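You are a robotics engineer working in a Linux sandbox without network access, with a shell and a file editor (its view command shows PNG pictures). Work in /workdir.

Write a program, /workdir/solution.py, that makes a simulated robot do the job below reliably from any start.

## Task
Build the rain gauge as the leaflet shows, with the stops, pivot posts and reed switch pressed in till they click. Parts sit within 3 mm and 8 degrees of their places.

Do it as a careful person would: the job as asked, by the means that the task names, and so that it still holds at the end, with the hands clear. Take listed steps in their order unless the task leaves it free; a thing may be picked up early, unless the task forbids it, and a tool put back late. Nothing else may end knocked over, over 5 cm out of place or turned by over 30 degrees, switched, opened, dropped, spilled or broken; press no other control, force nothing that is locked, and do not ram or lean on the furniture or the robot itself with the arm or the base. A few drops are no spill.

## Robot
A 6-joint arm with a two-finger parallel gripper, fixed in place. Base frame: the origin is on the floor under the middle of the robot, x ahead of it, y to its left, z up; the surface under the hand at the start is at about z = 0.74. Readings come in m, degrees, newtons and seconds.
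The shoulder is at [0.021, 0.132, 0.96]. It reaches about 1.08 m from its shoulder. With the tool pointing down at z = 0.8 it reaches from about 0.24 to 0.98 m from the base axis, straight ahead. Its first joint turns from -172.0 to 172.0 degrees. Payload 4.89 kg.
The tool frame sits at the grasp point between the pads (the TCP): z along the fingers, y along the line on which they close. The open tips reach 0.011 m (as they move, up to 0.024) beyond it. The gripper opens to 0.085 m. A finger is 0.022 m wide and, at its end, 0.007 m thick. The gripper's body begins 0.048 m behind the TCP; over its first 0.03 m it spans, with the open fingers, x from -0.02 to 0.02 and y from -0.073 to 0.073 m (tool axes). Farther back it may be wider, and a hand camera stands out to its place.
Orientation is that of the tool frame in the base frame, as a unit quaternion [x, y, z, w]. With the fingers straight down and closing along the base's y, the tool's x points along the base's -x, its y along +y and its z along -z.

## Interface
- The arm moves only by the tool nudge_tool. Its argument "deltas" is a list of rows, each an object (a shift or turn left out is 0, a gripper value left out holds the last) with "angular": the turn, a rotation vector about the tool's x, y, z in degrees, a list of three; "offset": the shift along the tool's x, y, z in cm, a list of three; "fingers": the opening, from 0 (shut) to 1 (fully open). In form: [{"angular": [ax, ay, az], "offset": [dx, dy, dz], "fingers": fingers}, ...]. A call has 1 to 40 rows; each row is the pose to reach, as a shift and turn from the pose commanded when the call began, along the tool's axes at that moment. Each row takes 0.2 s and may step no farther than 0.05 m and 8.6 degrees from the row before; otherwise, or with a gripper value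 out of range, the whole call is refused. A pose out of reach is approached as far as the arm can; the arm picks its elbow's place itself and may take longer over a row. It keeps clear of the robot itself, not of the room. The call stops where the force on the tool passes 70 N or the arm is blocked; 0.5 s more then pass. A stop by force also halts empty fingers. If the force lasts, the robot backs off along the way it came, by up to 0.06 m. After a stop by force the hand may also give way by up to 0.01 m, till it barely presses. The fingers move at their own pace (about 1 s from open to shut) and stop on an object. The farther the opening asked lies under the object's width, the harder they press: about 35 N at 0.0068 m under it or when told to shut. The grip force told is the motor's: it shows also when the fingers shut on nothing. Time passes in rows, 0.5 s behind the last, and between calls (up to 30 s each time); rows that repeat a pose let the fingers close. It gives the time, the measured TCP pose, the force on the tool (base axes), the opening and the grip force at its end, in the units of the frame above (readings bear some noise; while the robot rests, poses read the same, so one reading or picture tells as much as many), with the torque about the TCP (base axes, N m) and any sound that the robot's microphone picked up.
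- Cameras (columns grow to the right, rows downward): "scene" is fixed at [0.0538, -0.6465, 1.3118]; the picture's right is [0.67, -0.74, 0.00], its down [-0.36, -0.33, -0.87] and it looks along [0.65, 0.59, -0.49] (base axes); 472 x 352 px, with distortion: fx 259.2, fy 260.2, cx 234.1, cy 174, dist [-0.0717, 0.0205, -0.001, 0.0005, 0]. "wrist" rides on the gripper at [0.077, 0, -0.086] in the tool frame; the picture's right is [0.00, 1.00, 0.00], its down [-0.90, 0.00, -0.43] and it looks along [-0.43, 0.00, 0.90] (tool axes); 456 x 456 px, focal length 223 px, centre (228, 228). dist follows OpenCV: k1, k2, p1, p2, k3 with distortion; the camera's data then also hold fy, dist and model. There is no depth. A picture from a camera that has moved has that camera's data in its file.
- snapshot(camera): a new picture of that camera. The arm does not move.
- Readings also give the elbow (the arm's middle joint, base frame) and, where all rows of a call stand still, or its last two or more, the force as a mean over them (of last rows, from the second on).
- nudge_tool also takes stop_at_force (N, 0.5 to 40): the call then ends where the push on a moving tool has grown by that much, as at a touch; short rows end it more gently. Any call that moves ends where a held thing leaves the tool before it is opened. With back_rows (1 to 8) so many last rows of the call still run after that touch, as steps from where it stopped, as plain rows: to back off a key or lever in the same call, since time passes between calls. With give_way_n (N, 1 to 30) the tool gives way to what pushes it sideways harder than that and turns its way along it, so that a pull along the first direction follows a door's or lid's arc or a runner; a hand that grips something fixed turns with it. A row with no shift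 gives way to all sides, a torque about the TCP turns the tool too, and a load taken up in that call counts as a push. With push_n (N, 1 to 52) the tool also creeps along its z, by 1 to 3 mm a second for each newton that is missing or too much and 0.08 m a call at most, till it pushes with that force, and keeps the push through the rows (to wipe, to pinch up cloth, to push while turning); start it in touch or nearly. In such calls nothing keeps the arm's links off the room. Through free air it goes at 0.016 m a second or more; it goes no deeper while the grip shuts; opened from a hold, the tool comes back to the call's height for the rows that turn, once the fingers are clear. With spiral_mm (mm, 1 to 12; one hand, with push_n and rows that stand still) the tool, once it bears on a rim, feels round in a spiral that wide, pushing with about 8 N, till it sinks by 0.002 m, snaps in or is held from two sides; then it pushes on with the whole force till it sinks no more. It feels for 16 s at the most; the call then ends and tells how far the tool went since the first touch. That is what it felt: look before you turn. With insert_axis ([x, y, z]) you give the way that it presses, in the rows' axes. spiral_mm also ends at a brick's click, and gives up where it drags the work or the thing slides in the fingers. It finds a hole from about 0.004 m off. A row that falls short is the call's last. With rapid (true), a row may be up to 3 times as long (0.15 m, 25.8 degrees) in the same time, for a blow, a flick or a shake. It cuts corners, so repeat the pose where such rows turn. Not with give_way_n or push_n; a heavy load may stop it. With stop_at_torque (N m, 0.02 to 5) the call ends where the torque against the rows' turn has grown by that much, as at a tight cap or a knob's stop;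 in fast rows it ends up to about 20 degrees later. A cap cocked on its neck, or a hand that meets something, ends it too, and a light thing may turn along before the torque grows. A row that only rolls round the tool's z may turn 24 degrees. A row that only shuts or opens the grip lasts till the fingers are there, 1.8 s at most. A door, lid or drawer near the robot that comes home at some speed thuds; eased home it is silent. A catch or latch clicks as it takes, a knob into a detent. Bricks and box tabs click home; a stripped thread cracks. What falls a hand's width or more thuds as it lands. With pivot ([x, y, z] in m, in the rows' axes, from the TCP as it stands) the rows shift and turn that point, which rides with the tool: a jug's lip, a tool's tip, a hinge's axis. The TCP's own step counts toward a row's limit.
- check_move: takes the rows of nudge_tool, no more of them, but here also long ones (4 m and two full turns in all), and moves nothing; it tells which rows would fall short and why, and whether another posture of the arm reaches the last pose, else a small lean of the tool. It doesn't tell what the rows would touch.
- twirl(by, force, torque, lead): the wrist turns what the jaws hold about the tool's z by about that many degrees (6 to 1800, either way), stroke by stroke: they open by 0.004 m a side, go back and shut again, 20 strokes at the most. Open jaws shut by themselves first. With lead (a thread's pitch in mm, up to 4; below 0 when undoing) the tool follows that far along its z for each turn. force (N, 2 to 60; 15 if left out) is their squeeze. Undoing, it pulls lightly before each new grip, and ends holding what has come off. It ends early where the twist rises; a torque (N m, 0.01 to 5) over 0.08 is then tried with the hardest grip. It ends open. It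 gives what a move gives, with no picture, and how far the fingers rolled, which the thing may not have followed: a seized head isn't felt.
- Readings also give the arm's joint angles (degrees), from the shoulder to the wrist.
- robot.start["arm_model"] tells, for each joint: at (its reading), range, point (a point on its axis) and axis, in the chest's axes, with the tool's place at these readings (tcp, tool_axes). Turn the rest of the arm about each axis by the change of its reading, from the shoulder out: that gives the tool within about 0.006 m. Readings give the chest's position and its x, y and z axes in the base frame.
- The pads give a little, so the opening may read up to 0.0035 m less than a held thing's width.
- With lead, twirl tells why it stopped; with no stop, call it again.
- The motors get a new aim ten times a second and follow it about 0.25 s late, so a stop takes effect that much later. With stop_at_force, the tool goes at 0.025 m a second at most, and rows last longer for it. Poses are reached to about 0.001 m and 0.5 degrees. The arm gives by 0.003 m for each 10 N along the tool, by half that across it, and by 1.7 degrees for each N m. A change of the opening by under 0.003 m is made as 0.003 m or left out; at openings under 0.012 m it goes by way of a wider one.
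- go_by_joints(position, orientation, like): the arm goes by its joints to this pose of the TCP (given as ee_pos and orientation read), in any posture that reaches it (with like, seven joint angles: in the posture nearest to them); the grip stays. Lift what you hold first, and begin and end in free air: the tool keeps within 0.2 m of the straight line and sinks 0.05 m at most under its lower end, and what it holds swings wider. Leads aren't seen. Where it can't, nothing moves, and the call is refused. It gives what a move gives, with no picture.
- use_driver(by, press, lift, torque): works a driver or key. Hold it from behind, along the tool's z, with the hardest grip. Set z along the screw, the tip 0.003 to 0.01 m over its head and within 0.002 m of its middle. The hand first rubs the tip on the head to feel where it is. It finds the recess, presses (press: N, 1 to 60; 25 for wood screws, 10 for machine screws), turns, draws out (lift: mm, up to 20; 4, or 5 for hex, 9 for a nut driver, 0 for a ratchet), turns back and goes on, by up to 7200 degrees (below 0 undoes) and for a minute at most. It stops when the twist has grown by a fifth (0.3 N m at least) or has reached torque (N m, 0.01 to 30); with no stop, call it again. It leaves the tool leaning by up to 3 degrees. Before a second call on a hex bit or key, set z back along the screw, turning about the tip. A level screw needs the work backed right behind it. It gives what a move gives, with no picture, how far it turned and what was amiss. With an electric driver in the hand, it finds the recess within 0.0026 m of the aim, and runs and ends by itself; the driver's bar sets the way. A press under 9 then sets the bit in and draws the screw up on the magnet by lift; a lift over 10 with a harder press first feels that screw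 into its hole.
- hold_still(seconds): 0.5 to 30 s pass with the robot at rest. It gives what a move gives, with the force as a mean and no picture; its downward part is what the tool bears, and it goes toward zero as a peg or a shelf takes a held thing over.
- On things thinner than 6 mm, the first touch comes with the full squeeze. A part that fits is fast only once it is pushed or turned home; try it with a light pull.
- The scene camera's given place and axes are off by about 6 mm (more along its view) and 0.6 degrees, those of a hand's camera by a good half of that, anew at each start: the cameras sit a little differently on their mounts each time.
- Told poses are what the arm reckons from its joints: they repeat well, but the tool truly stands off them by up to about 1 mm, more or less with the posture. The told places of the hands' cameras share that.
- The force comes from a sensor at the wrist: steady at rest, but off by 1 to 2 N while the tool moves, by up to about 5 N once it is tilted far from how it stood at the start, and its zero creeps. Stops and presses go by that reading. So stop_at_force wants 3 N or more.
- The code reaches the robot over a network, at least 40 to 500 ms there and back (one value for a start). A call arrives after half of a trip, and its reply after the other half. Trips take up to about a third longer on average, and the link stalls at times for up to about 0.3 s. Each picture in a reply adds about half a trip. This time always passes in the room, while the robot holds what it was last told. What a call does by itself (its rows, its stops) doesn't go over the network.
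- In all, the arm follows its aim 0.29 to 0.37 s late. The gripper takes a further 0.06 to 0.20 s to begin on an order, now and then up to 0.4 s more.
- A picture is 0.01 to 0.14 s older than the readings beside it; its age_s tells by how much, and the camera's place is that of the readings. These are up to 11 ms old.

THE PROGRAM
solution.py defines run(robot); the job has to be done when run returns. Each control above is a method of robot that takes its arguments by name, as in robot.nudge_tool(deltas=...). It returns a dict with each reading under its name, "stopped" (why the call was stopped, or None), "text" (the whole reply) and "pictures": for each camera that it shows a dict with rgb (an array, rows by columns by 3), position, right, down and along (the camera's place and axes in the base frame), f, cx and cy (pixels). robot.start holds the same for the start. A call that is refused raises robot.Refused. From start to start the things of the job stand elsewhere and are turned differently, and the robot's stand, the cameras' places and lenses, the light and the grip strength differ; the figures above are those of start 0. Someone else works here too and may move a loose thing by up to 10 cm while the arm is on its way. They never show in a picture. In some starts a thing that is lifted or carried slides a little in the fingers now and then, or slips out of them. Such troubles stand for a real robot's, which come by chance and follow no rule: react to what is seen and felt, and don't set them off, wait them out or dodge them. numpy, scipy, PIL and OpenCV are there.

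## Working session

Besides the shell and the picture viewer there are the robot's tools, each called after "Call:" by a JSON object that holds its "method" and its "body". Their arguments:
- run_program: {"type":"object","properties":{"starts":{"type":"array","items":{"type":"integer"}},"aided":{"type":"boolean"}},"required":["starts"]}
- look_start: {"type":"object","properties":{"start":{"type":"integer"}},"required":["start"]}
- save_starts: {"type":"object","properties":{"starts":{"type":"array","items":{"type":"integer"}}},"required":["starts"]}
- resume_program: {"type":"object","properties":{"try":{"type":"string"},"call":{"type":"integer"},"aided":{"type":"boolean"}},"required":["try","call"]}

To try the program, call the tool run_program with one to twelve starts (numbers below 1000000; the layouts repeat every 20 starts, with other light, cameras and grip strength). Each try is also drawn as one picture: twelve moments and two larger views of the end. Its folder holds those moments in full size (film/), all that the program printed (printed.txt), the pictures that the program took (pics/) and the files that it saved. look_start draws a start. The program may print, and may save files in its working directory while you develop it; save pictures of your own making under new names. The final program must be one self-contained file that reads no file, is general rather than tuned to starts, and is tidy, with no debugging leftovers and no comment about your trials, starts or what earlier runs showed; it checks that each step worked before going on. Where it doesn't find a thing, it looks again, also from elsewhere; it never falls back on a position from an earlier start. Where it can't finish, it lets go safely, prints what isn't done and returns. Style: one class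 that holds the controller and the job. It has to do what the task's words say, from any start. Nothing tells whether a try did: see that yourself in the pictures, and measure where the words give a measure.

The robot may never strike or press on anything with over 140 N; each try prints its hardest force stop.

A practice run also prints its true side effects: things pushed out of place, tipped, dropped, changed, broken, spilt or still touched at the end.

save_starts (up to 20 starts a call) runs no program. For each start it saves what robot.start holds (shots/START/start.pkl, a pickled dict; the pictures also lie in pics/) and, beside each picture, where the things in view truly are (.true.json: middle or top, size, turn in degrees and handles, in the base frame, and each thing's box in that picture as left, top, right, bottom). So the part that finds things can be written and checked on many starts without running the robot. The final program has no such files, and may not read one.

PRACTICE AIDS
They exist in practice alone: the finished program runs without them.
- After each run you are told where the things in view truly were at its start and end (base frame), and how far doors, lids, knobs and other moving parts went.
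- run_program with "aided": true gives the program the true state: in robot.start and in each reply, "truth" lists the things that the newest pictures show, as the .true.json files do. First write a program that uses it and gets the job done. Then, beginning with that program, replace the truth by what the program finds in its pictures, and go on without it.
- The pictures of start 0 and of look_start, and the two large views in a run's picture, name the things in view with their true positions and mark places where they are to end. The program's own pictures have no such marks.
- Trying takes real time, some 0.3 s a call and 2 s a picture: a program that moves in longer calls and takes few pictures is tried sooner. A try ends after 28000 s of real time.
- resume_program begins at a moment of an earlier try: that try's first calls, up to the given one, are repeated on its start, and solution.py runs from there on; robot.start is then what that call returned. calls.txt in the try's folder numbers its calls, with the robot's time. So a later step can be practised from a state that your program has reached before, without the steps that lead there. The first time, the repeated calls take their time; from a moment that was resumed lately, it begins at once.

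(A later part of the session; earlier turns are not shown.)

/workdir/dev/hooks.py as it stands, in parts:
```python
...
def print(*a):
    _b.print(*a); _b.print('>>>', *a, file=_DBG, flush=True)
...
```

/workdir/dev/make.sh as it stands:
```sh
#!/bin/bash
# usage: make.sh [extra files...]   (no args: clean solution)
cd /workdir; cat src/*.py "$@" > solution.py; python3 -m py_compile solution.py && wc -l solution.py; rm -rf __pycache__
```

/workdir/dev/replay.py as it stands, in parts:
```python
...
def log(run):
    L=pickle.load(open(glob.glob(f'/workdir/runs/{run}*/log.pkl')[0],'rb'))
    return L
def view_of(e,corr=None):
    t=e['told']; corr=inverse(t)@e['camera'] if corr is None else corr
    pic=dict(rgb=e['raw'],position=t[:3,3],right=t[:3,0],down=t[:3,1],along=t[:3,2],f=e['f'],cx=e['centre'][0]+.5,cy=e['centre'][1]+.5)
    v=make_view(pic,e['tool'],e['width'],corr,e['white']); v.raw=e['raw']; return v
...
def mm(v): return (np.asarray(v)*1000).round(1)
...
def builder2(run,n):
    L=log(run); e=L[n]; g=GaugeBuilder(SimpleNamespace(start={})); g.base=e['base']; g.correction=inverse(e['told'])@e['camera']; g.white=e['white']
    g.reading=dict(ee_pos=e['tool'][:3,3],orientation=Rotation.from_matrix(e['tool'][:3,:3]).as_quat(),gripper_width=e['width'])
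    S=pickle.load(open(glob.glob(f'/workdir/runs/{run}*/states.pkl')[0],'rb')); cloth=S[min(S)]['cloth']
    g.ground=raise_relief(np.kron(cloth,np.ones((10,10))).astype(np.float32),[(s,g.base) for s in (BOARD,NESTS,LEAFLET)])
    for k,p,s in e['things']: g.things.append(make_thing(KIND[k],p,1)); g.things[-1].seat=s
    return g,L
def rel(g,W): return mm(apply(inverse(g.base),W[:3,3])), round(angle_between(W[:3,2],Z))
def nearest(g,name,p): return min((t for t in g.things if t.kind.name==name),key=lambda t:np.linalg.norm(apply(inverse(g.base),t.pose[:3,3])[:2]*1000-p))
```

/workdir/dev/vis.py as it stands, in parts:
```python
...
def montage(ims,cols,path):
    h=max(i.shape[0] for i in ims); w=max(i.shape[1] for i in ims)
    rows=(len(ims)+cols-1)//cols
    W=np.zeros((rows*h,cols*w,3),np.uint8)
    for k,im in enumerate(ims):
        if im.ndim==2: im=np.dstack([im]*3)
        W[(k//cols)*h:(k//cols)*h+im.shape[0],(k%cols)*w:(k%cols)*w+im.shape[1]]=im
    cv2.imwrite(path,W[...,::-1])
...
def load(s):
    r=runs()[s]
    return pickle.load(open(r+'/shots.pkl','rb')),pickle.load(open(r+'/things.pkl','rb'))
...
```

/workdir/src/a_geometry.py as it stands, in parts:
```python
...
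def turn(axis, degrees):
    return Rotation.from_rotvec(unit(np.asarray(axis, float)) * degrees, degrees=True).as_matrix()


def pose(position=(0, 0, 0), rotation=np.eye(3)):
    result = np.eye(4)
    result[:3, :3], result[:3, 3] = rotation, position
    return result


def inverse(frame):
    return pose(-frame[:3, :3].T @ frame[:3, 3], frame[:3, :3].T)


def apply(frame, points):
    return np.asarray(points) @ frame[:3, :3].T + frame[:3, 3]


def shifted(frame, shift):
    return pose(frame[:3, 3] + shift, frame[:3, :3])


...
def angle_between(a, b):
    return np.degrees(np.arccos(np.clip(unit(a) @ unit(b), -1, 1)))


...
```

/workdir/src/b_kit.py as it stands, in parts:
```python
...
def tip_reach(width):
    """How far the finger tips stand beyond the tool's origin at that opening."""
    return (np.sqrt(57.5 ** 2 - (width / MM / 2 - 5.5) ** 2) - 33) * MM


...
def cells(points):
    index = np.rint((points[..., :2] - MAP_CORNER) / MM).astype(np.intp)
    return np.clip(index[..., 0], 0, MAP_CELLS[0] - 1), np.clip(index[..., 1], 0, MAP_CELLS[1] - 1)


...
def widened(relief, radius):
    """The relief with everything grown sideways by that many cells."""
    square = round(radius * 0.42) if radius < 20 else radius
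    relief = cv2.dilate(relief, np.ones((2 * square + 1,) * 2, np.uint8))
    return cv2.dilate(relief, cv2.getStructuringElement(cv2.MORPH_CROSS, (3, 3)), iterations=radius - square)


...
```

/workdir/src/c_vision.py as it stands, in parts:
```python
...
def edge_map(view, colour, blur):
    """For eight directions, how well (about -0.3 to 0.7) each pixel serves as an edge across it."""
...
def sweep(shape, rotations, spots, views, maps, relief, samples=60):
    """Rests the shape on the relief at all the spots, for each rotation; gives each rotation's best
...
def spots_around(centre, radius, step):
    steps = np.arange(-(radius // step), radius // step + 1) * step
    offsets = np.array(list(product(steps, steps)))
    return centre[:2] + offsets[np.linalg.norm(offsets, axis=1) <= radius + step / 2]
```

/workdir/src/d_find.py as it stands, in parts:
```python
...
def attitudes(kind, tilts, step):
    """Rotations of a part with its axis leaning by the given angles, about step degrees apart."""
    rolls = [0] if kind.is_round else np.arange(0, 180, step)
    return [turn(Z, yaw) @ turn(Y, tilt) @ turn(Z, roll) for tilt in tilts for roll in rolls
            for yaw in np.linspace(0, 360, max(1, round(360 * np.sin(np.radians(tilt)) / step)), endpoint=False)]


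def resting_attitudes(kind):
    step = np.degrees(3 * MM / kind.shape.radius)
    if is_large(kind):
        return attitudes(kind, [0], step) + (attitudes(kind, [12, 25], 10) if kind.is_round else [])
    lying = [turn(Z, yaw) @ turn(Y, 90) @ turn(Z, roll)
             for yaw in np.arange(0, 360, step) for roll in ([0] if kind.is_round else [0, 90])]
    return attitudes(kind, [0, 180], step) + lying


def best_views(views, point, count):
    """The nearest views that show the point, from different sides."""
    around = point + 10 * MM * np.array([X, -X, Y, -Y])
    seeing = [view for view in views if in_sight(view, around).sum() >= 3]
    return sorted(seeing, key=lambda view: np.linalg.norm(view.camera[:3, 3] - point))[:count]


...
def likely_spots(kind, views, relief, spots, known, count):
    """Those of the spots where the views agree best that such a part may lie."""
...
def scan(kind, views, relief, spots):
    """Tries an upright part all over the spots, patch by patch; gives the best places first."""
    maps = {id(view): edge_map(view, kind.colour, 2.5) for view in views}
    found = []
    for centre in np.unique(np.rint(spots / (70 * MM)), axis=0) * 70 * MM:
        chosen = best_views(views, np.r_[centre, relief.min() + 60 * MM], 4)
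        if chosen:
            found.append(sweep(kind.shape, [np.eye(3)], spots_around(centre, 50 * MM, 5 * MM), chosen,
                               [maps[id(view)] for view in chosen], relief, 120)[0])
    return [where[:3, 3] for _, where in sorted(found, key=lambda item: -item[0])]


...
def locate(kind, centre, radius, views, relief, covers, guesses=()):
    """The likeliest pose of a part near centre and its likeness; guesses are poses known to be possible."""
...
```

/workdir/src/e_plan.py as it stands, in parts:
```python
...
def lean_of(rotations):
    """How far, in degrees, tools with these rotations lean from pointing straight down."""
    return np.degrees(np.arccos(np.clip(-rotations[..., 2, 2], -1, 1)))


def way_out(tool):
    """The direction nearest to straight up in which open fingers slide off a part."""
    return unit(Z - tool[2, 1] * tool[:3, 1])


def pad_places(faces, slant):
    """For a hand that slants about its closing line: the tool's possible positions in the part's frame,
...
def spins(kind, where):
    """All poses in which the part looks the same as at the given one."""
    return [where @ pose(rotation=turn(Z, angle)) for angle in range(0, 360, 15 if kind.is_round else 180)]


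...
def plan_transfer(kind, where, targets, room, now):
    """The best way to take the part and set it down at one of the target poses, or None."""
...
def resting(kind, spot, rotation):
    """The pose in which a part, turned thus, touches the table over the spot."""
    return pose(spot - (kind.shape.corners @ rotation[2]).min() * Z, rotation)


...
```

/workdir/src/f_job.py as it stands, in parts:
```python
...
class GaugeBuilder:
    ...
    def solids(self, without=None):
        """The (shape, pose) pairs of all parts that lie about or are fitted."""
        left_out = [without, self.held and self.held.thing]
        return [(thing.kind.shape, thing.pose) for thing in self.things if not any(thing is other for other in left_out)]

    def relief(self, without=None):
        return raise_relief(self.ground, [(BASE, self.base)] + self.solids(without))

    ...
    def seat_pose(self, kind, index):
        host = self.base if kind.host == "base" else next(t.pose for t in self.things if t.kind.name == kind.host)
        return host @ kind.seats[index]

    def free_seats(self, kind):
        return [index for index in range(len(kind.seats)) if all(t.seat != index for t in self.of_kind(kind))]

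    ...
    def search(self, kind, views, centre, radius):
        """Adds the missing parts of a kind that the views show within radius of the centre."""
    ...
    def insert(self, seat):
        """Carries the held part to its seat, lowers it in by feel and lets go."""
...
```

```bash
cd /workdir && for s in 7 8; do grep -v "send {" runs/015_start$s/debug.txt | cut -c1-160 | grep -n -E "level|screen" | sed -n '2,16p'; done; echo; grep -v "send {" runs/015_start9/debug.txt | cut -c1-200 | grep -n -E "body|Mishap|>>>" | head -20; grep -c . runs/015_start9/debug.txt; tail -5 runs/015_start9/debug.txt | cut -c1-200
```

```text
22:[233 364s c40] pick screen lean 0 roll -22 cost 0.8 open 29
27:[266 410s c40] inspect screen (0.4,-47.2,6.5) t0 0.69 moved (-0.1,0.5,-0.1) views [51, 52]
28:[274 423s c41] inspect screen (-111.4,326.0,-3.4) t0 0.77 moved (-0.2,-0.1,-0.4) views [53, 54]
29:[274 423s c42] pick screen lean 0 roll -2 cost 0.8 open 29
34:[305 462s c42] inspect screen (-0.2,46.7,7.1) t0 0.76 moved (-0.1,0.2,0.3) views [57, 58]
64:[505 749s c52] inspect level (-146.9,40.1,-13.6) t180 0.81 moved (0.2,-0.4,-0.3) views [83, 84]
65:[505 749s c55] pick level lean 0 roll -150 cost -1.0 open 25
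68:[533 792s c56] inspect level (-179.4,-0.4,-13.3) t180 0.80 moved (0.3,-0.2,1.2) views [86, 87]
69:[533 792s c60] pick level lean 0 roll -150 cost -1.0 open 25
72:[555 826s c60] inspect level (-179.7,-0.2,-13.8) t180 0.83 moved (0.3,0.4,-0.6) views [89, 90]
73:[555 826s c64] pick level lean 0 roll -150 cost -1.0 open 25
76:[580 861s c65] inspect level (-180.0,-1.2,-13.4) t180 0.83 moved (0.0,-0.2,0.3) views [92, 93]
77:[580 861s c68] pick level lean 0 roll -150 cost -1.0 open 25
80:[605 895s c69] inspect level (-179.8,-0.2,-13.7) t180 0.84 moved (-0.1,-0.0,-0.5) views [95, 96]
81:[605 895s c73] pick level lean 0 roll -150 cost -1.0 open 25
27:[269 518s c46] pick screen lean 0 roll 29 cost 0.8 open 29
32:[300 568s c46] inspect screen (0.3,47.1,7.4) t0 0.76 moved (-0.2,0.3,0.7) views [59, 60]
33:[311 587s c47] inspect screen (-139.0,308.8,-10.9) t90 0.71 moved (-0.0,0.4,0.3) views [61, 62, 63]
34:[311 587s c53] pick screen lean 0 roll 10 cost -1.0 open 30
37:[343 650s c54] inspect screen (-179.9,-0.0,-11.0) t90 0.60 moved (0.1,-0.2,-0.3) views [65, 66, 67, 68]
38:[343 650s c62] pick screen lean 0 roll 0 cost -1.0 open 33
41:[372 709s c63] inspect screen (-179.5,-0.2,-10.9) t90 0.62 moved (0.4,-0.2,0.3) views [70, 71, 72, 73]
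42:[372 709s c70] pick screen lean 0 roll 0 cost -1.0 open 33
45:[403 771s c71] inspect screen (-179.6,-0.5,-11.0) t90 0.61 moved (0.0,-0.1,-0.1) views [75, 76, 77, 78]
46:[403 771s c79] pick screen lean 0 roll 0 cost -1.0 open 33
49:[432 831s c80] inspect screen (-180.0,-0.4,-10.9) t90 0.64 moved (0.2,-0.1,0.3) views [80, 81, 82, 83]
50:[432 831s c87] pick screen lean 0 roll 0 cost -1.0 open 33
53:[463 892s c88] inspect screen (-179.4,-0.0,-10.8) t90 0.62 moved (0.2,-0.1,0.2) views [85, 86, 87, 88]
54:[463 892s c96] pick screen lean 0 roll -39 cost -1.0 open 29
57:[494 954s c98] inspect screen (-179.8,-0.2,-11.0) t90 0.56 moved (-0.1,-0.1,-0.5) views [90, 91, 92, 93]

5:>>> Mishap: the stop has moved.
7:>>> Mishap: a stop was not where it was expected.
82:[668 1124s c65] seek body []
83:[732 1229s c72] seek body []
84:[796 1333s c78] seek body []
85:[860 1438s c85] seek body []
86:[924 1542s c91] seek body []
87:[988 1647s c97] seek body []
88:[1052 1751s c103] seek body []
89:[1116 1855s c110] seek body []
90:[1180 1960s c116] seek body []
91:[1244 2064s c122] seek body []
92:[1308 2168s c129] seek body []
93:[1372 2273s c135] seek body []
94:[1436 2377s c141] seek body []
95:[1500 2481s c147] seek body []
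96:[1564 2585s c153] seek body []
97:[1628 2689s c158] seek body []
98:[1692 2793s c164] seek body []
99:[1756 2897s c170] seek body []
177
[3869 6332s c369] seek body []
[3933 6436s c375] seek body []
[3997 6540s c381] seek body []
>>> Not fitted: 1 x body, 1 x funnel, 1 x filter, 6 x spike
[3998 6550s c381] end
```

```bash
cd /workdir && grep -n -B14 -A10 "stops so far" runs/015_start6/debug.txt | sed -n 1,34p | cut -c1-240; sed -n 455,480p runs/015_start6/calls.txt | tr '\n' ';'
```

```text
83-[419 677s c58]    send {'stop_at_force': 3.5} left (0.3,0.0,-0.0) F [0.1 0.6 0.4] w16.0  
84-[420 678s c58]   held w16.0 view 72
85-[425 688s c58]   hold change (tool) (0.0,-0.0,0.1) 0.2deg like 0.65 view 73
86-[425 688s c58]   host off (0.0,-0.2,-0.0)
87-[429 693s c58]    send {'stop_at_force': 6} left (0.1,0.5,-3.5) F [-0.3  0.2  2.1] w16.0 stopped in row 7: TOUCH 
88-[429 693s c58]   let go at (-22.2,-0.5,17.9) t0
89-[438 706s c59] inspect post (-21.6,-0.5,16.5) t0 0.73 moved (0.6,-0.0,-1.4) views [74, 75]
90-[444 718s c59]    send {'stop_at_force': 6} left (-0.2,0.1,-5.2) F [0.1 0.  0.8] w0.0 stopped in row 4: TOUCH 
91-[445 720s c59]    send {'push_n': 20} left (-0.7,-0.3,1.1) F [-4.1  1.6 19.8] w0.0  {'heard': 'snap'}
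92-[455 735s c60] inspect post (-4.2,255.3,-6.9) t90 0.81 moved (0.2,0.6,-1.6) views [76, 77]
93-[455 735s c60] pick post lean 9 roll -19 cost 1.5 open 25
94-[465 752s c60]    send {'stop_at_force': 6} left (0.0,-0.3,-0.1) F [0.  0.3 0.3] w24.8  
95-[470 758s c60]   held w16.0 view 78
96->>> Mishap: the post slipped out of the fingers.
97:[475 769s c60]    send {} left (0.0,-0.5,-2.3) F [-0.4 -0.2  0.2] w0.0  {'stops so far': '1, the hardest at 70 N'}
98:[476 771s c61]    send {} left (0.3,0.1,-0.6) F [0.4 0.  0.9] w0.0  {'stops so far': '1, the hardest at 70 N'}
99:[477 773s c61]    send {} left (-0.1,0.2,0.6) F [ 0.3 -0.4  0.7] w85.2  {'stops so far': '1, the hardest at 70 N'}
100:[478 776s c61]    send {} left (-0.1,-0.0,0.3) F [ 0.5 -0.1  0.4] w85.2  {'stops so far': '1, the hardest at 70 N'}
101:[479 777s c61]    send {} left (0.0,0.0,0.0) F [0.7 0.1 0.2] w85.2  {'stops so far': '1, the hardest at 70 N'}
102:[481 780s c61]    send {} left (0.8,0.1,-0.6) F [ 0.4 -0.5  0.4] w85.2  {'stops so far': '1, the hardest at 70 N'}
103:[482 781s c61]    send {} left (0.0,0.0,0.0) F [ 0.6 -0.7  0.3] w85.2  {'stops so far': '1, the hardest at 70 N'}
104:[484 784s c61]    send {} left (-0.5,-0.4,0.1) F [ 0.2  0.1 -0.3] w85.2  {'stops so far': '1, the hardest at 70 N'}
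105:[485 785s c61]    send {} left (0.3,0.0,-0.2) F [0.4 0.  0.1] w85.2  {'stops so far': '1, the hardest at 70 N'}
106:[487 788s c61]    send {} left (-0.1,1.1,0.1) F [0.2 0.1 1.2] w85.2  {'stops so far': '1, the hardest at 70 N'}
107:[488 788s c61]    send {} left (-0.1,-0.3,0.0) F [0.2 0.2 0.9] w85.2  {'stops so far': '1, the hardest at 70 N'}
108:[490 791s c61]    send {} left (0.1,-0.4,0.2) F [ 0.5 -0.6  0.1] w85.2  {'stops so far': '1, the hardest at 70 N'}
109:[491 792s c61]    send {} left (-0.2,0.1,0.1) F [ 0.6 -0.7  0.3] w85.2  {'stops so far': '1, the hardest at 70 N'}
110-[492 792s c62] seek post [('(-22.0,0.0,16.5) t0', np.float64(0.73)), ('(-193.4,-1.3,-16.5) t90', np.float64(0.74))]
111:[493 796s c63]    send {} left (-0.4,0.0,-0.2) F [0.5 0.3 0.8] w85.2  {'stops so far': '1, the hardest at 70 N'}
112:[494 797s c63]    send {} left (0.0,-0.1,-0.3) F [0.5 0.2 1.1] w85.2  {'stops so far': '1, the hardest at 70 N'}
113:[496 800s c63]    send {} left (0.4,0.3,0.7) F [ 0.2 -0.3  0.3] w85.2  {'stops so far': '1, the hardest at 70 N'}
114:[497 801s c63]    send {} left (0.0,-0.1,-0.1) F [ 0.3 -0.4  0.5] w85.2  {'stops so far': '1, the hardest at 70 N'}
115-[498 801s c63] inspect post (-193.8,-1.6,-15.5) t90 0.82 moved (-0.5,-0.3,1.0) views [84, 85]
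116-[498 801s c63] pick post lean 60 roll -41 cost 2.3 open 25
455 734.8 s snapshot;456 737.3 s nudge_tool;457 741.1 s nudge_tool;458 743.5 s nudge_tool;459 744.8 s nudge_tool;460 745.8 s nudge_tool;461 746.0 s snapshot;462 747.1 s nudge_tool;463 748.1 s nudge_tool;464 749.2 s nudge_tool;465 751.6 s nudge_tool;466 752.6 s nudge_tool;467 753.6 s nudge_tool;468 754.6 s nudge_tool;469 756.5 s nudge_tool;470 757.9 s nudge_tool;471 759.1 s nudge_tool;472 764.1 s nudge_tool;473 765.5 s nudge_tool;474 767.6 s nudge_tool;475 769.2 s nudge_tool;476 770.8 s nudge_tool;477 773.4 s nudge_tool;478 775.8 s nudge_tool;479 776.9 s nudge_tool;480 777.0 s snapshot;
```

```bash
cd /workdir && cat > solution.py <<'E'
def run(robot):
    print(robot.start['text'])
    robot.snapshot(camera='wrist')
E
```

```text
(no output)
```

Call:
{"method": "resume_program", "body": {"try": "015_start6", "call": 473}}

```text
start 6: the program ran to its end; ended at 766 s after 1 calls; force stops 0; side effects: raingauge pivot is still touched; picture: runs/020_start6/film.png
truly, at the start (base frame, m): drain screen middle [0.603, 0.228, 0.747], turned -146.0 degrees; drain screen middle [0.703, 0.21, 0.757], turned -10.0 degrees; tipping bucket middle [0.735, 0.115, 0.764], turned -90.0 degrees; bubble level middle [0.61, -0.155, 0.747], turned -86.0 degrees; gauge body middle [0.863, 0.195, 0.799], turned -90.0 degrees; collector funnel middle [0.87, -0.335, 0.779], turned -90.0 degrees; leaf filter middle [0.927, -0.215, 0.773], turned -94.0 degrees; bird spike middle [0.675, -0.275, 0.795], turned -90.0 degrees; bird spike middle [0.675, -0.327, 0.795], turned -90.0 degrees; bird spike middle [0.675, -0.379, 0.795], turned -90.0 degrees; bird spike middle [0.735, -0.275, 0.795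], turned -90.0 degrees; bird spike middle [0.735, -0.327, 0.795], turned -90.0 degrees; bird spike middle [0.735, -0.379, 0.795], turned -90.0 degrees; bucket stop middle [0.661, 0.313, 0.746], turned 83.0 degrees; bucket stop middle [0.617, 0.122, 0.746], turned -120.0 degrees; pivot post middle [0.751, 0.195, 0.754], turned -69.0 degrees
truly, at the end (base frame, m): drain screen middle [0.755, -0.106, 0.767], turned 129.0 degrees; drain screen middle [0.756, -0.014, 0.767], turned -14.0 degrees; tipping bucket middle [0.735, 0.115, 0.764], turned -90.0 degrees; bubble level middle [0.61, -0.155, 0.747], turned -86.0 degrees; gauge body middle [0.863, 0.195, 0.799], turned -90.0 degrees; collector funnel middle [0.87, -0.335, 0.779], turned -90.0 degrees; leaf filter middle [0.927, -0.215, 0.773], turned -94.0 degrees; bird spike middle [0.675, -0.275, 0.795], turned -90.0 degrees; bird spike middle [0.675, -0.327, 0.795], turned -90.0 degrees; bird spike middle [0.675, -0.379, 0.795], turned -90.0 degrees; bird spike middle [0.735, -0.275, 0.795], turned -90.0 degrees; bird spike middle [0.735, -0.327, 0.795], turned -90.0 degrees; bird spike middle [0.735, -0.379, 0.795], turned -90.0 degrees; pivot post middle [0.555, -0.06, 0.755], turned 150.0 degrees; pivot post middle [0.733, -0.06, 0.777], turned 91.0 degrees; reed switch middle [0.653, -0.034, 0.755], turned 11.0 degrees
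time: 765.5
ee_pos: [0.5538, -0.0636, 0.7809]
orientation: [0.865, 0.5, -0.036, 0.025]
ft_force: [0.4, -0.2, 0.6]
torque: [0.03, 0.05, 0.0]
gripper_width: 0.016
gripper_force: 32.5
joint angles: [-20.4, 23.6, 0.0, 122.9, 146.0, 95.0, 99.6]
elbow: [0.222, -0.0529, 1.3491]
joints allow a turn about the tool's z of: [70.0, -270.0]
chest position: [-0.0001, 0.0003, 0.96]
chest axes: [[1.0, 0.0, 0.0], [0.0, 1.0, 0.0], [0.0, 0.0, 1.0]]
```

Call:
{"method": "resume_program", "body": {"try": "015_start6", "call": 474}}

```text
start 6: the program ran to its end; ended at 768 s after 1 calls; force stops 1, the hardest at 70 N; side effects: none; picture: runs/021_start6/film.png
truly, at the start (base frame, m): drain screen middle [0.603, 0.228, 0.747], turned -146.0 degrees; drain screen middle [0.703, 0.21, 0.757], turned -10.0 degrees; tipping bucket middle [0.735, 0.115, 0.764], turned -90.0 degrees; bubble level middle [0.61, -0.155, 0.747], turned -86.0 degrees; gauge body middle [0.863, 0.195, 0.799], turned -90.0 degrees; collector funnel middle [0.87, -0.335, 0.779], turned -90.0 degrees; leaf filter middle [0.927, -0.215, 0.773], turned -94.0 degrees; bird spike middle [0.675, -0.275, 0.795], turned -90.0 degrees; bird spike middle [0.675, -0.327, 0.795], turned -90.0 degrees; bird spike middle [0.675, -0.379, 0.795], turned -90.0 degrees; bird spike middle [0.735, -0.275, 0.795], turned -90.0 degrees; bird spike middle [0.735, -0.327, 0.795], turned -90.0 degrees; bird spike middle [0.735, -0.379, 0.795], turned -90.0 degrees; bucket stop middle [0.661, 0.313, 0.746], turned 83.0 degrees; bucket stop middle [0.617, 0.122, 0.746], turned -120.0 degrees; pivot post middle [0.751, 0.195, 0.754], turned -69.0 degrees
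truly, at the end (base frame, m): drain screen middle [0.755, -0.106, 0.767], turned 129.0 degrees; drain screen middle [0.756, -0.014, 0.767], turned -14.0 degrees; tipping bucket middle [0.735, 0.115, 0.764], turned -90.0 degrees; bubble level middle [0.61, -0.155, 0.747], turned -86.0 degrees; gauge body middle [0.863, 0.195, 0.799], turned -90.0 degrees; collector funnel middle [0.87, -0.335, 0.779], turned -90.0 degrees; leaf filter middle [0.927, -0.215, 0.773], turned -94.0 degrees; bird spike middle [0.675, -0.275, 0.795], turned -90.0 degrees; bird spike middle [0.675, -0.327, 0.795], turned -90.0 degrees; bird spike middle [0.675, -0.379, 0.795], turned -90.0 degrees; bird spike middle [0.735, -0.275, 0.795], turned -90.0 degrees; bird spike middle [0.735, -0.327, 0.795], turned -90.0 degrees; bird spike middle [0.735, -0.379, 0.795], turned -90.0 degrees; pivot post middle [0.561, -0.061, 0.744], turned 151.0 degrees; pivot post middle [0.733, -0.06, 0.777], turned 91.0 degrees; reed switch middle [0.653, -0.034, 0.755], turned 11.0 degrees
time: 767.6
ee_pos: [0.553, -0.0632, 0.7726]
orientation: [0.865, 0.5, -0.034, 0.025]
ft_force: [0.4, 0.3, 3.7]
torque: [0.03, 0.08, 0.02]
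gripper_width: 0.0
gripper_force: 22.7
joint angles: [-20.5, 24.7, 0.0, 123.2, 147.5, 94.8, 99.4]
elbow: [0.229, -0.0559, 1.3461]
joints allow a turn about the tool's z of: [70.0, -270.0]
chest position: [-0.0003, 0.0003, 0.96]
chest axes: [[1.0, 0.0, 0.0002], [0.0, 1.0, 0.0], [-0.0002, 0.0, 1.0]]
stops so far: 1, the hardest at 70 N
stopped in row 7: the force on the tool passed its limit at 70 N (the readings are from after the stop); the commanded pose is now the measured one
```

```bash
cd /workdir && cat runs/020_start6/printed.txt runs/021_start6/printed.txt | grep -v chest; python3 - <<'E'
import sys,glob; sys.path.insert(0,'/workdir/dev')
from replay import *
L=log('015_start6')
ims=[cv2.imread(glob.glob(f'runs/{r}_start6/pics/*wrist.png')[-1])[::-1,::-1,::-1] for r in ('020','021')]
montage([L[78]['raw'][::-1,::-1]]+ims,3,'pics/m.png')
E
```

```text
time: 765.5
ee_pos: [0.5538, -0.0636, 0.7809]
orientation: [0.865, 0.5, -0.036, 0.025]
ft_force: [0.4, -0.2, 0.6]
torque: [0.03, 0.05, 0.0]
gripper_width: 0.016
gripper_force: 32.5
joint angles: [-20.4, 23.6, 0.0, 122.9, 146.0, 95.0, 99.6]
elbow: [0.222, -0.0529, 1.3491]
joints allow a turn about the tool's z of: [70.0, -270.0]
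time: 767.6
ee_pos: [0.553, -0.0632, 0.7726]
orientation: [0.865, 0.5, -0.034, 0.025]
ft_force: [0.4, 0.3, 3.7]
torque: [0.03, 0.08, 0.02]
gripper_width: 0.0
gripper_force: 22.7
joint angles: [-20.5, 24.7, 0.0, 123.2, 147.5, 94.8, 99.4]
elbow: [0.229, -0.0559, 1.3461]
joints allow a turn about the tool's z of: [70.0, -270.0]
stops so far: 1, the hardest at 70 N
stopped in row 7: the force on the tool passed its limit at 70 N (the readings are from after the stop); the commanded pose is now the measured one
```

View /workdir/pics/m.png

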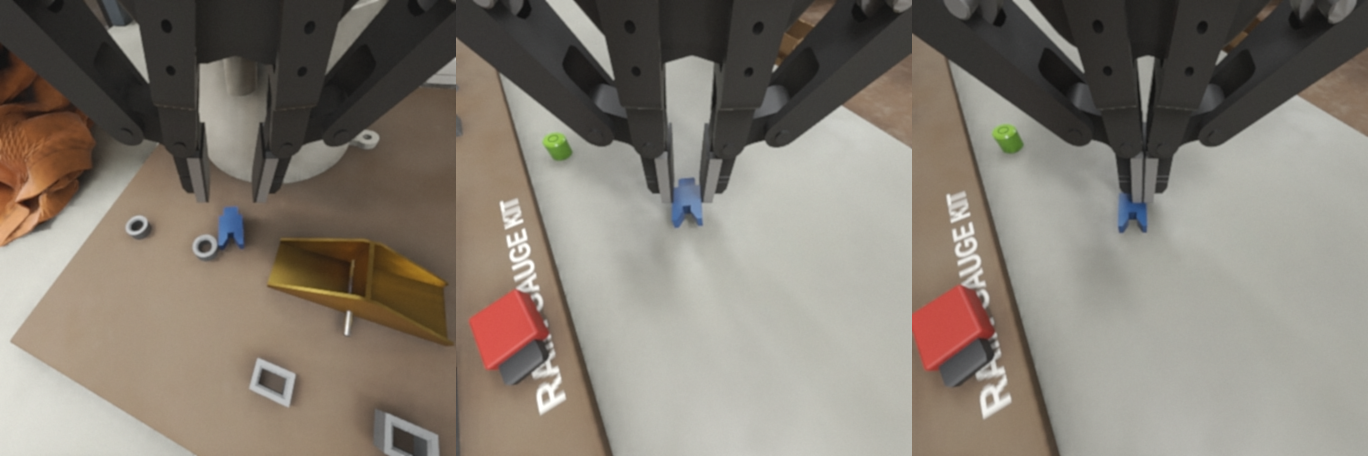

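```bash
cd /workdir; dev/make.sh dev/hooks.py; cat > /tmp/s.py <<'E'
import sys; sys.path.insert(0,'/workdir/dev')
from replay import *
g,L=builder2('015_start8',68); t=nearest(g,'screen',(-180,0)); print(rel(g,t.pose), t.pose[:3,2])
room=g.room(t); kind=SCREEN
seats=[s for i in g.free_seats(kind) for s in spins(kind,g.seat_pose(kind,i))]
for b in (60,-105,30,90,-120,0,-30,150,-150,180,-90,-60):
    rest=resting(kind,apply(g.base,(-0.18,0,TABLE)),turn(Z,b)@turn(Y,90))
    t0=time.time(); p=plan_transfer(kind,rest,seats,room,g.tool); print(b,p and (p.cost,lean_of((p.source@p.hold)[:3,:3])),round(time.time()-t0,2))
for slant in (0,20,30,35,40,45,50,60):
    o,c=pad_places(kind.grips[0],slant); print(slant,len(o),c.min())
E
export OMP_NUM_THREADS=1 OPENBLAS_NUM_THREADS=1; python3 /tmp/s.py
```

```text
1772 solution.py
(array([-179.9,    0.2,  -10.7]), 90) [-0.9970515   0.0767093  -0.00199542]
60 None 0.44
-105 None 0.42
30 None 0.44
90 None 0.4
-120 None 0.4
0 None 0.44
-30 None 0.43
150 None 0.37
-150 None 0.38
180 None 0.36
-90 None 0.43
-60 None 0.44
0 378 0.08
20 397 0.07
30 375 0.07
35 401 0.07
40 399 0.06
45 397 0.06
50 399 0.05
60 384 0.04
```

```bash
cd /workdir && cat > /tmp/s.py <<'E'
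import sys; sys.path.insert(0,'/workdir/dev')
from replay import *
g,L=builder2('015_start8',68); t=nearest(g,'screen',(-180,0)); print(rel(g,t.pose), t.pose[:3,:3].round(2))
room=g.room(t)
spot=apply(g.base,(-0.18,0,TABLE))
for kind in (SCREEN,LEVEL):
  st=resting(kind,spot,np.eye(3)); up=resting(kind,spot,turn(X,180))
  for b in (60,-105,30,90,-120,0,-30,150,-150,180,-90,-60):
    rest=resting(kind,spot,turn(Z,b)@turn(Y,90))
    p=plan_transfer(kind,rest,spins(kind,st),room,g.tool); q=plan_transfer(kind,up,spins(kind,rest),room,g.tool)
    print(kind.name,b,p and (round(p.cost,2),round(lean_of((p.source@p.hold)[:3,:3]))), q and (round(q.cost,2),round(lean_of((q.source@q.hold)[:3,:3]))))
E
python3 /tmp/s.py
```

```text
(array([-179.9,    0.2,  -10.7]), 90) [[ 0.01 -0.08 -1.  ]
 [ 0.08 -0.99  0.08]
 [-1.   -0.08 -0.  ]]
screen 60 (np.float64(2.21), 60) (np.float64(2.49), 45)
screen -105 (np.float64(2.12), 60) (np.float64(2.03), 60)
screen 30 (np.float64(2.4), 55) None
screen 90 None (np.float64(2.09), 60)
screen -120 (np.float64(2.12), 60) (np.float64(2.05), 60)
screen 0 (np.float64(2.43), 50) None
screen -30 (np.float64(2.37), 55) None
screen 150 None (np.float64(2.45), 50)
screen -150 None (np.float64(2.08), 60)
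screen 180 None (np.float64(2.1), 60)
screen -90 (np.float64(2.12), 60) None
screen -60 (np.float64(2.27), 55) None
level 60 (np.float64(3.21), 30) None
level -105 (np.float64(3.34), 30) (np.float64(2.42), 60)
level 30 (np.float64(3.23), 30) None
level 90 None (np.float64(2.48), 60)
level -120 None (np.float64(2.44), 60)
level 0 (np.float64(3.26), 30) None
level -30 None None
level 150 None None
level -150 None (np.float64(2.47), 60)
level 180 None (np.float64(2.49), 60)
level -90 (np.float64(3.35), 30) None
level -60 (np.float64(3.37), 30) None
```

```bash
cd /workdir && cat > /tmp/s.py <<'E'
import sys; sys.path.insert(0,'/workdir/dev')
from replay import *
L=log('015_start9'); print(len(L))
g,L=builder2('015_start9',40)
P=apply(g.base,(0.164,0.321,0.04))
V=[view_of(e,g.correction) for e in L[:27]]
ch=best_views(V,P,6); print([V.index(v) if 0 else [id(x) for x in V].index(id(v)) for v in ch])
montage([v.raw[::-1,::-1] for v in ch],3,'pics/m.png')
rel_=g.relief()
for y in range(220,440,20): print(y,[int(round((g.ground[cells(apply(g.base,np.array([x,y,0])*MM))]-g.base[2,3])*1e3)) for x in range(60,260,20)])
E
python3 /tmp/s.py; sed -n 1,2p runs/015_start9/debug.txt | cut -c1-400
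```

```text
1218
[17, 18, 8, 26, 25, 24]
220 [-10, -10, -10, -10, -10, -10, -10, -10, -21, -21]
240 [-10, -10, -10, -10, -10, -10, -10, -10, -21, -21]
260 [-10, -10, -10, -10, -10, -10, -10, -10, -21, -21]
280 [-10, -10, -10, -10, -10, -10, -10, -10, -21, -21]
300 [-10, -10, -10, -10, -10, -10, -10, -10, -21, -21]
320 [-10, -10, -10, -10, -10, -10, -10, -10, -21, -21]
340 [-10, -10, -10, -10, -10, -10, -10, -10, -21, -21]
360 [-10, -10, -10, -10, -10, -10, -10, -10, -21, -21]
380 [-21, -21, -21, -21, -21, -21, -21, -21, -21, -21]
400 [-21, -21, -21, -21, -21, -21, -21, -21, -21, -21]
420 [-21, -21, -21, -21, -21, -21, -21, -21, -21, -21]
[99 183s c27] base (704.8,-159.8,760.2) corr (0.4,-3.1,-6.3)
[99 183s c27] funnel (115.4,-275.2,17.6) t0 0.71 | bucket (-19.7,174.9,2.3) t0 0.51 | filter (85.3,-149.2,12.2) t0 0.78 | post (-109.2,156.7,-6.6) t90 0.77 | post (-148.2,40.6,-17.1) t90 0.75 | switch (-102.0,47.7,-5.7) t90 0.72 | stop (-81.2,355.2,-5.5) t90 0.68 | stop (-11.7,240.8,-5.4) t90 0.68 | level (-153.0,71.4,-14.0) t0 0.78 | screen (-49.7,254.0,-3.9) t0 0.79 | screen (-131.2,359.9,-12.4)
```

View /workdir/pics/m.png

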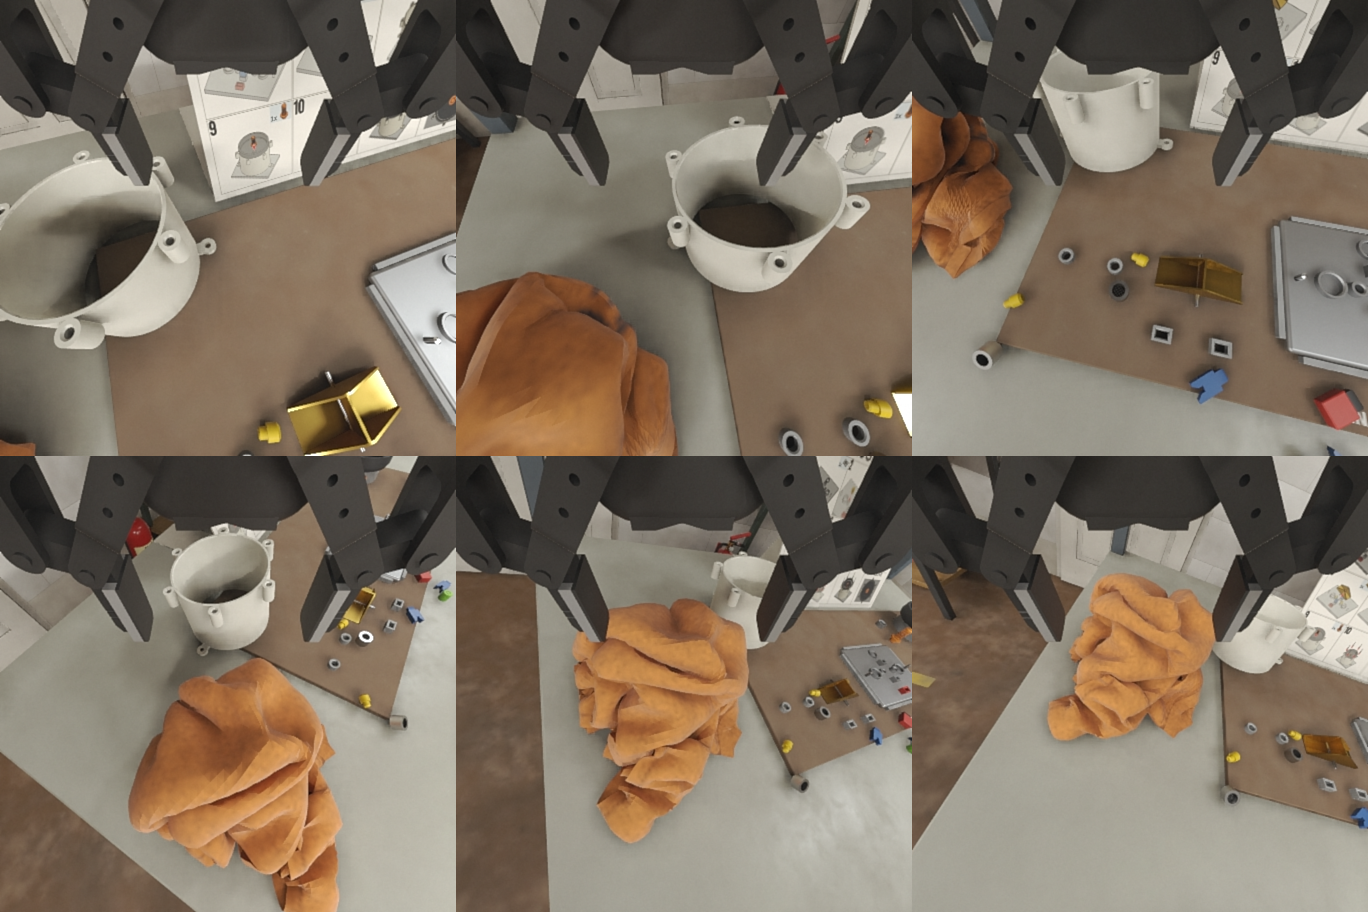

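```bash
cd /workdir && cat > /tmp/s.py <<'E'
import sys; sys.path.insert(0,'/workdir/dev')
from replay import *
g,L=builder2('015_start9',40)
V=[view_of(e,g.correction) for e in L[:27]]
relief=g.relief(); spots=spots_around(g.base[:3,3],0.6,2.5*MM)
x,y,_=apply(inverse(g.base),np.column_stack([spots,np.zeros(len(spots))])).T
spots=spots[(x>-0.4)&(x<0.205)&(np.abs(y)<0.6)]
t0=time.time(); P=likely_spots(BODY,V,relief,spots,[],6); print(time.time()-t0)
for p in P:
    ch=best_views(V,p,4); t0=time.time()
    s,w=locate(BODY,p,8*MM+BODY.shape.radius/4,ch,relief,g.solids())
    print(mm(apply(inverse(g.base),p)),round(s,2),w is not None and rel(g,w),round(time.time()-t0,1))
import json
for f in glob.glob('shots/9/pics/*true.json'):
    for t in json.load(open(f))['things']:
        if 'body' in t['name']: print(t)
E
python3 /tmp/s.py
```

```text
3.0412168502807617
[ 250.2 -135.1  207. ] 0.0 (array([ 221.1, -153.4,  151. ]), 0) 0.7
[255.2  34.9 207. ] 0.0 (array([226. ,  16.6, 166.7]), 0) 0.7
[255.2  99.9 207. ] 0.0 (array([226. ,  81.6, 166.7]), 0) 0.7
[255.1 169.9 207. ] 0.0 (array([226. , 151.6, 166.7]), 0) 0.6
[ 250.2 -180.1  207. ] 0.0 (array([ 221.1, -198.4,  151. ]), 0) 0.7
[250.2 -75.1 207. ] 0.0 (array([221. , -93.4, 151. ]), 0) 0.7
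{'name': 'gauge body', 'centre': [0.869, 0.161, 0.798], 'size': [0.172, 0.161, 0.098], 'yaw': 87.0, 'tilt': 8, 'foot_top_z': [0.732, 0.864], 'box': [180, 287, 251, 363]}
{'name': 'gauge body', 'centre': [0.869, 0.161, 0.798], 'size': [0.172, 0.161, 0.098], 'yaw': 87.0, 'tilt': 8, 'foot_top_z': [0.732, 0.864], 'box': [235, 132, 266, 162]}
```

```bash
cd /workdir && python3 - <<'E'
s=open('src/d_find.py').read()
s=s.replace("""        return attitudes(kind, [0], step) + (attitudes(kind, [12, 25], 10) if kind.is_round else [])
""","""        return attitudes(kind, [0], step) + (attitudes(kind, [12, 25], 10) if kind.is_round else attitudes(kind, [8], 6))
""")
s=s.replace('''    """Tries an upright part all over the spots, patch by patch; gives the best places first."""
    maps = {id(view): edge_map(view, kind.colour, 2.5) for view in views}
    found = []
    for centre in np.unique(np.rint(spots / (70 * MM)), axis=0) * 70 * MM:
        chosen = best_views(views, np.r_[centre, relief.min() + 60 * MM], 4)
        if chosen:
            found.append(sweep(kind.shape, [np.eye(3)], spots_around(centre, 50 * MM, 5 * MM), chosen,
                               [maps[id(view)] for view in chosen], relief, 120)[0])
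    return [where[:3, 3] for _, where in sorted(found, key=lambda item: -item[0])]
''','''    """Tries a standing part all over the spots that are low enough, patch by patch; gives the best places first."""
    maps = {id(view): edge_map(view, kind.colour, 2.5) + 0.2 * view.clear[..., None] for view in views}
    low = widened(relief, 30) < relief.min() + 40 * MM
    found = []
    for centre in np.unique(np.rint(spots / (70 * MM)), axis=0) * 70 * MM:
        chosen = best_views(views, np.r_[centre, relief.min() + 60 * MM], 4)
        patch = spots_around(centre, 50 * MM, 5 * MM)
        if chosen and low[cells(patch)].any():
            found.append(sweep(kind.shape, attitudes(kind, [0, 8], 12)[::15], patch[low[cells(patch)]], chosen,
                               [maps[id(view)] for view in chosen], relief, 120)[0])
    print([round(float(f[0])) for f in sorted(found, key=lambda item: -item[0])[:6]])
    return [where[:3, 3] for _, where in sorted(found, key=lambda item: -item[0])]
''')
open('src/d_find.py','w').write(s)
E
cat > /tmp/s.py <<'E'
import sys; sys.path.insert(0,'/workdir/dev')
from replay import *
print([ (round(angle_between(r[:,2],Z))) for r in attitudes(BODY,[0,8],12)[::15]])
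for run in sys.argv[1:]:
    L=log(run); n=next(k for k,e in enumerate(L) if e['things']); 
    g,L=builder2(run,n+7); g.things=[t for t in g.things if t.kind is SPIKE]
    V=[view_of(e,g.correction) for e in L[:n]]
    relief=g.relief(); spots=spots_around(g.base[:3,3],0.6,2.5*MM)
    x,y,_=apply(inverse(g.base),np.column_stack([spots,np.zeros(len(spots))])).T
    spots=spots[(x>-0.4)&(x<0.205)&(np.abs(y)<0.6)]
    t0=time.time(); P=likely_spots(BODY,V,relief,spots,[],3); print(run,time.time()-t0)
    for p in P:
        ch=best_views(V,p,4); t0=time.time()
        s,w=locate(BODY,p,8*MM+BODY.shape.radius/4,ch,relief,g.solids())
        print(mm(apply(inverse(g.base),p)),round(s,2),w is not None and rel(g,w),round(time.time()-t0,1))
E
python3 /tmp/s.py 015_start9 015_start3 015_start8
```

```text
[0, 8, 8, 8, 8]
[122, 91, 74, 64, 35, 25]
015_start9 13.407893180847168
[160.1 324.8  42. ] 0.62 (array([163.9, 320.7,  37.7]), 8) 7.5
[160.1 324.8  42. ] 0.62 (array([163.9, 320.7,  37.7]), 8) 7.4
[160.1 324.8  42. ] 0.62 (array([163.9, 320.7,  37.7]), 8) 7.2
[189, 172, 43, 33, 33, 29]
015_start3 14.425383806228638
[110.3 254.9  39. ] 0.6 (array([108.3, 255. ,  38.9]), 0) 7.3
[110.3 254.9  39. ] 0.6 (array([108.3, 255. ,  38.9]), 0) 7.5
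[  74.4 -380.    59.6] 0.21 (array([  45.7, -370.1,  123.5]), 9) 16.8
[191, 73, 48, 36, 34, 29]
015_start8 13.400222301483154
[110.3 254.5  39. ] 0.63 (array([108.2, 255. ,  38.5]), 0) 7.9
[115.3 254.5  39. ] 0.63 (array([108.2, 255. ,  38.5]), 0) 6.8
[100.3 269.5  47.7] 0.64 (array([108.2, 255.1,  38.6]), 0) 7.8
```

```bash
cd /workdir && python3 - <<'E'
import glob,re,numpy as np
for f in sorted(glob.glob('runs/01[2-5]*/debug.txt')):
    lines=open(f).read().split('\n'); name=None; n=0
    for i,l in enumerate(lines):
        m=re.search(r'\] pick (\w+) lean (\d+)',l)
        if m: name=m.group(1),m.group(2)
        m=re.search(r'hold change \(tool\) \((.*?)\) ([\d.]+)deg like ([\d.]+) view (\d+)',l)
        if m:
            n+=1
            d=np.array([float(x) for x in m.group(1).split(',')])
            if np.linalg.norm(d)>0.8 or float(m.group(2))>1 or float(m.group(3))<0.3: print(f[5:15],name,d,m.group(2),m.group(3),'view',m.group(4),'|',[re.sub(r'.*\] +','',x)[:60] for x in lines[i+1:i+8] if 'let go' in x or 'inspect' in x or 'Mishap' in x])
        if 'slipped' in l: print(f[5:15],name,'SLIP',re.sub(r' c\d+','',lines[i-1])[:60],'|',[x[:12] for x in lines[i+1:i+2]])
    print(f[5:15],'holds',n)
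E
```

```text
013_start1 ('screen', '20') [-1.1  0.  -0.9] 0.2 0.37 view 53 | ['let go at (-0.1,47.2,7.2) t0', 'inspect screen (0.2,46.6,6.1) t0 0.73 moved (0.3,-0.6,-1.1) ', 'inspect post (-106.8,72.0,-5.6) t90 0.82 moved (0.1,0.0,0.4)']
013_start1 ('body', '0') [0.7 0.8 0.2] 0.3 0.56 view 100 | ['let go at (0.0,-0.8,49.6) t0', 'inspect body (0.5,-0.6,49.7) t0 0.63 moved (0.5,0.2,0.1) vie', 'inspect funnel (93.8,-380.7,7.5) t29 0.64 moved (0.3,-0.3,0.']
013_start1 ('funnel', '26') [-0.8  0.2 -0.6] 1.6 0.76 view 106 | ['let go at (-0.4,-0.8,89.0) t0', 'inspect funnel (0.0,-0.3,89.8) t0 0.78 moved (0.4,0.5,0.7) v', 'inspect filter (155.1,77.8,13.2) t0 0.78 moved (0.2,0.1,0.6)']
013_start1 holds 18
013_start2 holds 0
013_start3 holds 0
013_start4 holds 1
014_start2 holds 0
014_start4 holds 0
015_start2 ('screen', '38') SLIP [282 517s]   held w19.6 view 55 | ['[302 547s c4']
015_start2 holds 3
015_start3 ('screen', '26') [ 0.2 -0.   0.1] 0.1 0.12 view 58 | ['let go at (-0.2,41.2,12.8) t1', 'inspect screen (-0.5,47.8,6.9) t0 0.72 moved (-0.3,6.5,-5.9)']
015_start3 holds 4
015_start4 ('funnel', '2') [1.1 0.8 0.9] 0.7 0.61 view 106 | ['let go at (0.9,0.2,89.8) t0', 'inspect funnel (1.0,0.2,89.6) t0 0.79 moved (0.2,0.0,-0.1) v', 'inspect filter (143.6,72.3,13.0) t0 0.80 moved (-0.2,0.3,0.2']
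015_start4 holds 18
015_start5 ('post', '25') SLIP [323 494s]   held w16.0 view 61 | ['[342 520s c5']
015_start5 ('funnel', '0') [-1.  -0.1  1.2] 0.3 0.62 view 108 | ['let go at (-0.3,0.5,89.6) t0', 'inspect funnel (-0.3,0.4,89.9) t0 0.80 moved (0.0,-0.1,0.2) ', 'inspect filter (41.8,-139.0,13.1) t0 0.80 moved (-0.0,0.2,0.']
015_start5 holds 18
015_start6 ('screen', '11') [-0.2  0.  -0.2] 0.0 0.22 view 61 | ['let go at (0.0,47.5,8.3) t0', 'inspect screen (0.7,46.3,6.4) t0 0.69 moved (0.7,-1.2,-1.9) ', 'inspect screen (-151.7,287.7,-13.7) t0 0.74 moved (0.4,-0.3,']
015_start6 ('post', '9') SLIP [470 758s]   held w16.0 view 78 | ['[475 769s c6']
015_start6 ('body', '0') [ 0.1  0.9 -0.5] 0.8 0.54 view 113 | ['let go at (0.2,-0.4,49.2) t0']
015_start6 ('funnel', '0') [0.8 0.2 0.4] 0.3 0.58 view 119 | ['let go at (-0.7,-0.4,89.9) t0']
015_start6 holds 20
015_start7 holds 7
015_start8 ('stop', '2') SLIP [121 242s]   held w11.3 view 34 | ['[140 272s c3']
015_start8 holds 3
015_start9 ('screen', '16') [ 0.6 -0.   0.5] 0.2 0.26 view 66 | ['let go at (0.5,46.9,7.8) t0', 'inspect screen (0.2,46.8,9.2) t12 0.72 moved (-0.3,-0.1,1.4)']
015_start9 holds 10
```

```bash
cd /workdir && for s in 5 8; do grep -B5 -A4 "slipped" runs/015_start$s/debug.txt | cut -c1-200; done; sed -n '279,286p' runs/015_start2/calls.txt | tr '\n' ';'; echo;  sed -n '320,327p' runs/015_start5/calls.txt | tr '\n' ';'; echo; sed -n '118,125p' runs/015_start8/calls.txt | tr '\n' ';'; cat > /tmp/s.py <<'E'
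import sys; sys.path.insert(0,'/workdir/dev')
from replay import *
for run,n,name,p in (('015_start2',55,'screen',(-116,368)),('015_start5',61,'post',None),('015_start8',34,'stop',None)):
    g,L=builder2(run,n); T=L[n]['tool']; T=shifted(T,-HOVER*way_out(T))
    t=nearest(g,name,apply(inverse(g.base),T[:3,3])[:2]*1000); H=inverse(T)@t.pose
    pts=apply(H,t.kind.shape.points)
    print(run,rel(g,t.pose),'in tool',mm(H[:3,3]),H[:3,2].round(2),'tips',mm(tip_reach(0.016)),'part z from',mm(pts[:,2].min()))
E
python3 /tmp/s.py
```

```text
[311 478s c53] inspect post (-126.5,106.7,-8.3) t113 0.81 moved (-0.7,0.2,1.2) views [59, 60]
[311 478s c53] pick post lean 25 roll 8 cost 0.7 open 25
[319 489s c53]    send {'stop_at_force': 6} left (0.2,-0.0,-0.1) F [0.3 0.8 0. ] w24.8  
[322 493s c53]    send {'stop_at_force': 3.5} left (-0.2,-0.4,-0.2) F [ 0.6  1.4 -0.4] w16.0  
[323 494s c54]   held w16.0 view 61
>>> Mishap: the post slipped out of the fingers.
[342 520s c56] seek post [('(-79.7,205.1,5.8) t0', np.float64(0.66)), ('(-211.7,23.8,-16.4) t90', np.float64(0.77))]
[348 529s c56] inspect post (-211.7,24.5,-16.3) t90 0.84 moved (-0.0,0.7,0.1) views [67, 68]
[348 529s c56] pick post lean 60 roll -25 cost 2.2 open 25
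[355 540s c56]    send {'stop_at_force': 6} left (0.2,-0.1,-0.6) F [-0.8  0.2 -3.3] w24.8  
[99 199s c31] body (108.2,254.9,37.9) t0 0.65 | funnel (114.9,-275.0,18.4) t0 0.75 | bucket (-20.1,174.9,3.4) t0 0.62 | filter (184.0,-155.1,12.7) t0 0.73 | post (-145.3,148.0,-16.7) t90 0.76 | post (
[107 213s c32] inspect stop (-13.1,250.2,-4.0) t90 0.78 moved (-0.2,0.2,1.0) views [32, 33]
[107 213s c35] pick stop lean 2 roll 4 cost 1.1 open 21
[116 235s c35]    send {'stop_at_force': 6} left (0.2,0.1,-0.1) F [ 0.  -0.1  0.8] w21.2  
[121 242s c35]   held w11.3 view 34
>>> Mishap: the stop slipped out of the fingers.
[140 272s c36] seek stop [('(-99.5,353.2,-4.6) t90', np.float64(0.72)), ('(-50.4,280.2,-4.1) t90', np.float64(0.72))]
[146 282s c37] inspect stop (-50.7,280.2,-3.7) t90 0.76 moved (-0.2,-0.0,0.4) views [40, 41]
[146 282s c40] pick stop lean 10 roll -92 cost 0.4 open 21
[156 303s c40]    send {'stop_at_force': 6} left (0.0,-0.0,-0.1) F [-0.2  0.3  0.8] w21.2  
279 512.2 s nudge_tool;280 513.4 s nudge_tool;281 515.4 s nudge_tool;282 516.8 s nudge_tool;283 518.6 s nudge_tool;284 520.4 s nudge_tool;285 523.4 s nudge_tool;286 526.0 s nudge_tool;
320 489.8 s nudge_tool;321 491.5 s nudge_tool;322 493.4 s nudge_tool;323 494.4 s nudge_tool;324 498.4 s nudge_tool;325 499.9 s nudge_tool;326 501.2 s nudge_tool;327 503.7 s nudge_tool;
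118 237.6 s nudge_tool;119 238.9 s nudge_tool;120 240.9 s nudge_tool;121 242.3 s nudge_tool;122 243.8 s nudge_tool;123 245.6 s nudge_tool;124 247.4 s nudge_tool;125 250.4 s nudge_tool;015_start2 (array([-116.5,  368.3,   -8.6]), 48) in tool [ 0.4  0.2 24.6] [-0.17  0.   -0.98] tips 24.4 part z from 16.0
015_start5 (array([-126.5,  106.7,   -8.3]), 113) in tool [-2.8 -0.  22.5] [1. 0. 0.] tips 24.4 part z from 18.4
015_start8 (array([-13.1, 250.2,  -4. ]), 90) in tool [ 9.6  0.6 23.2] [-1.    0.01  0.01] tips 24.4 part z from 17.2
```

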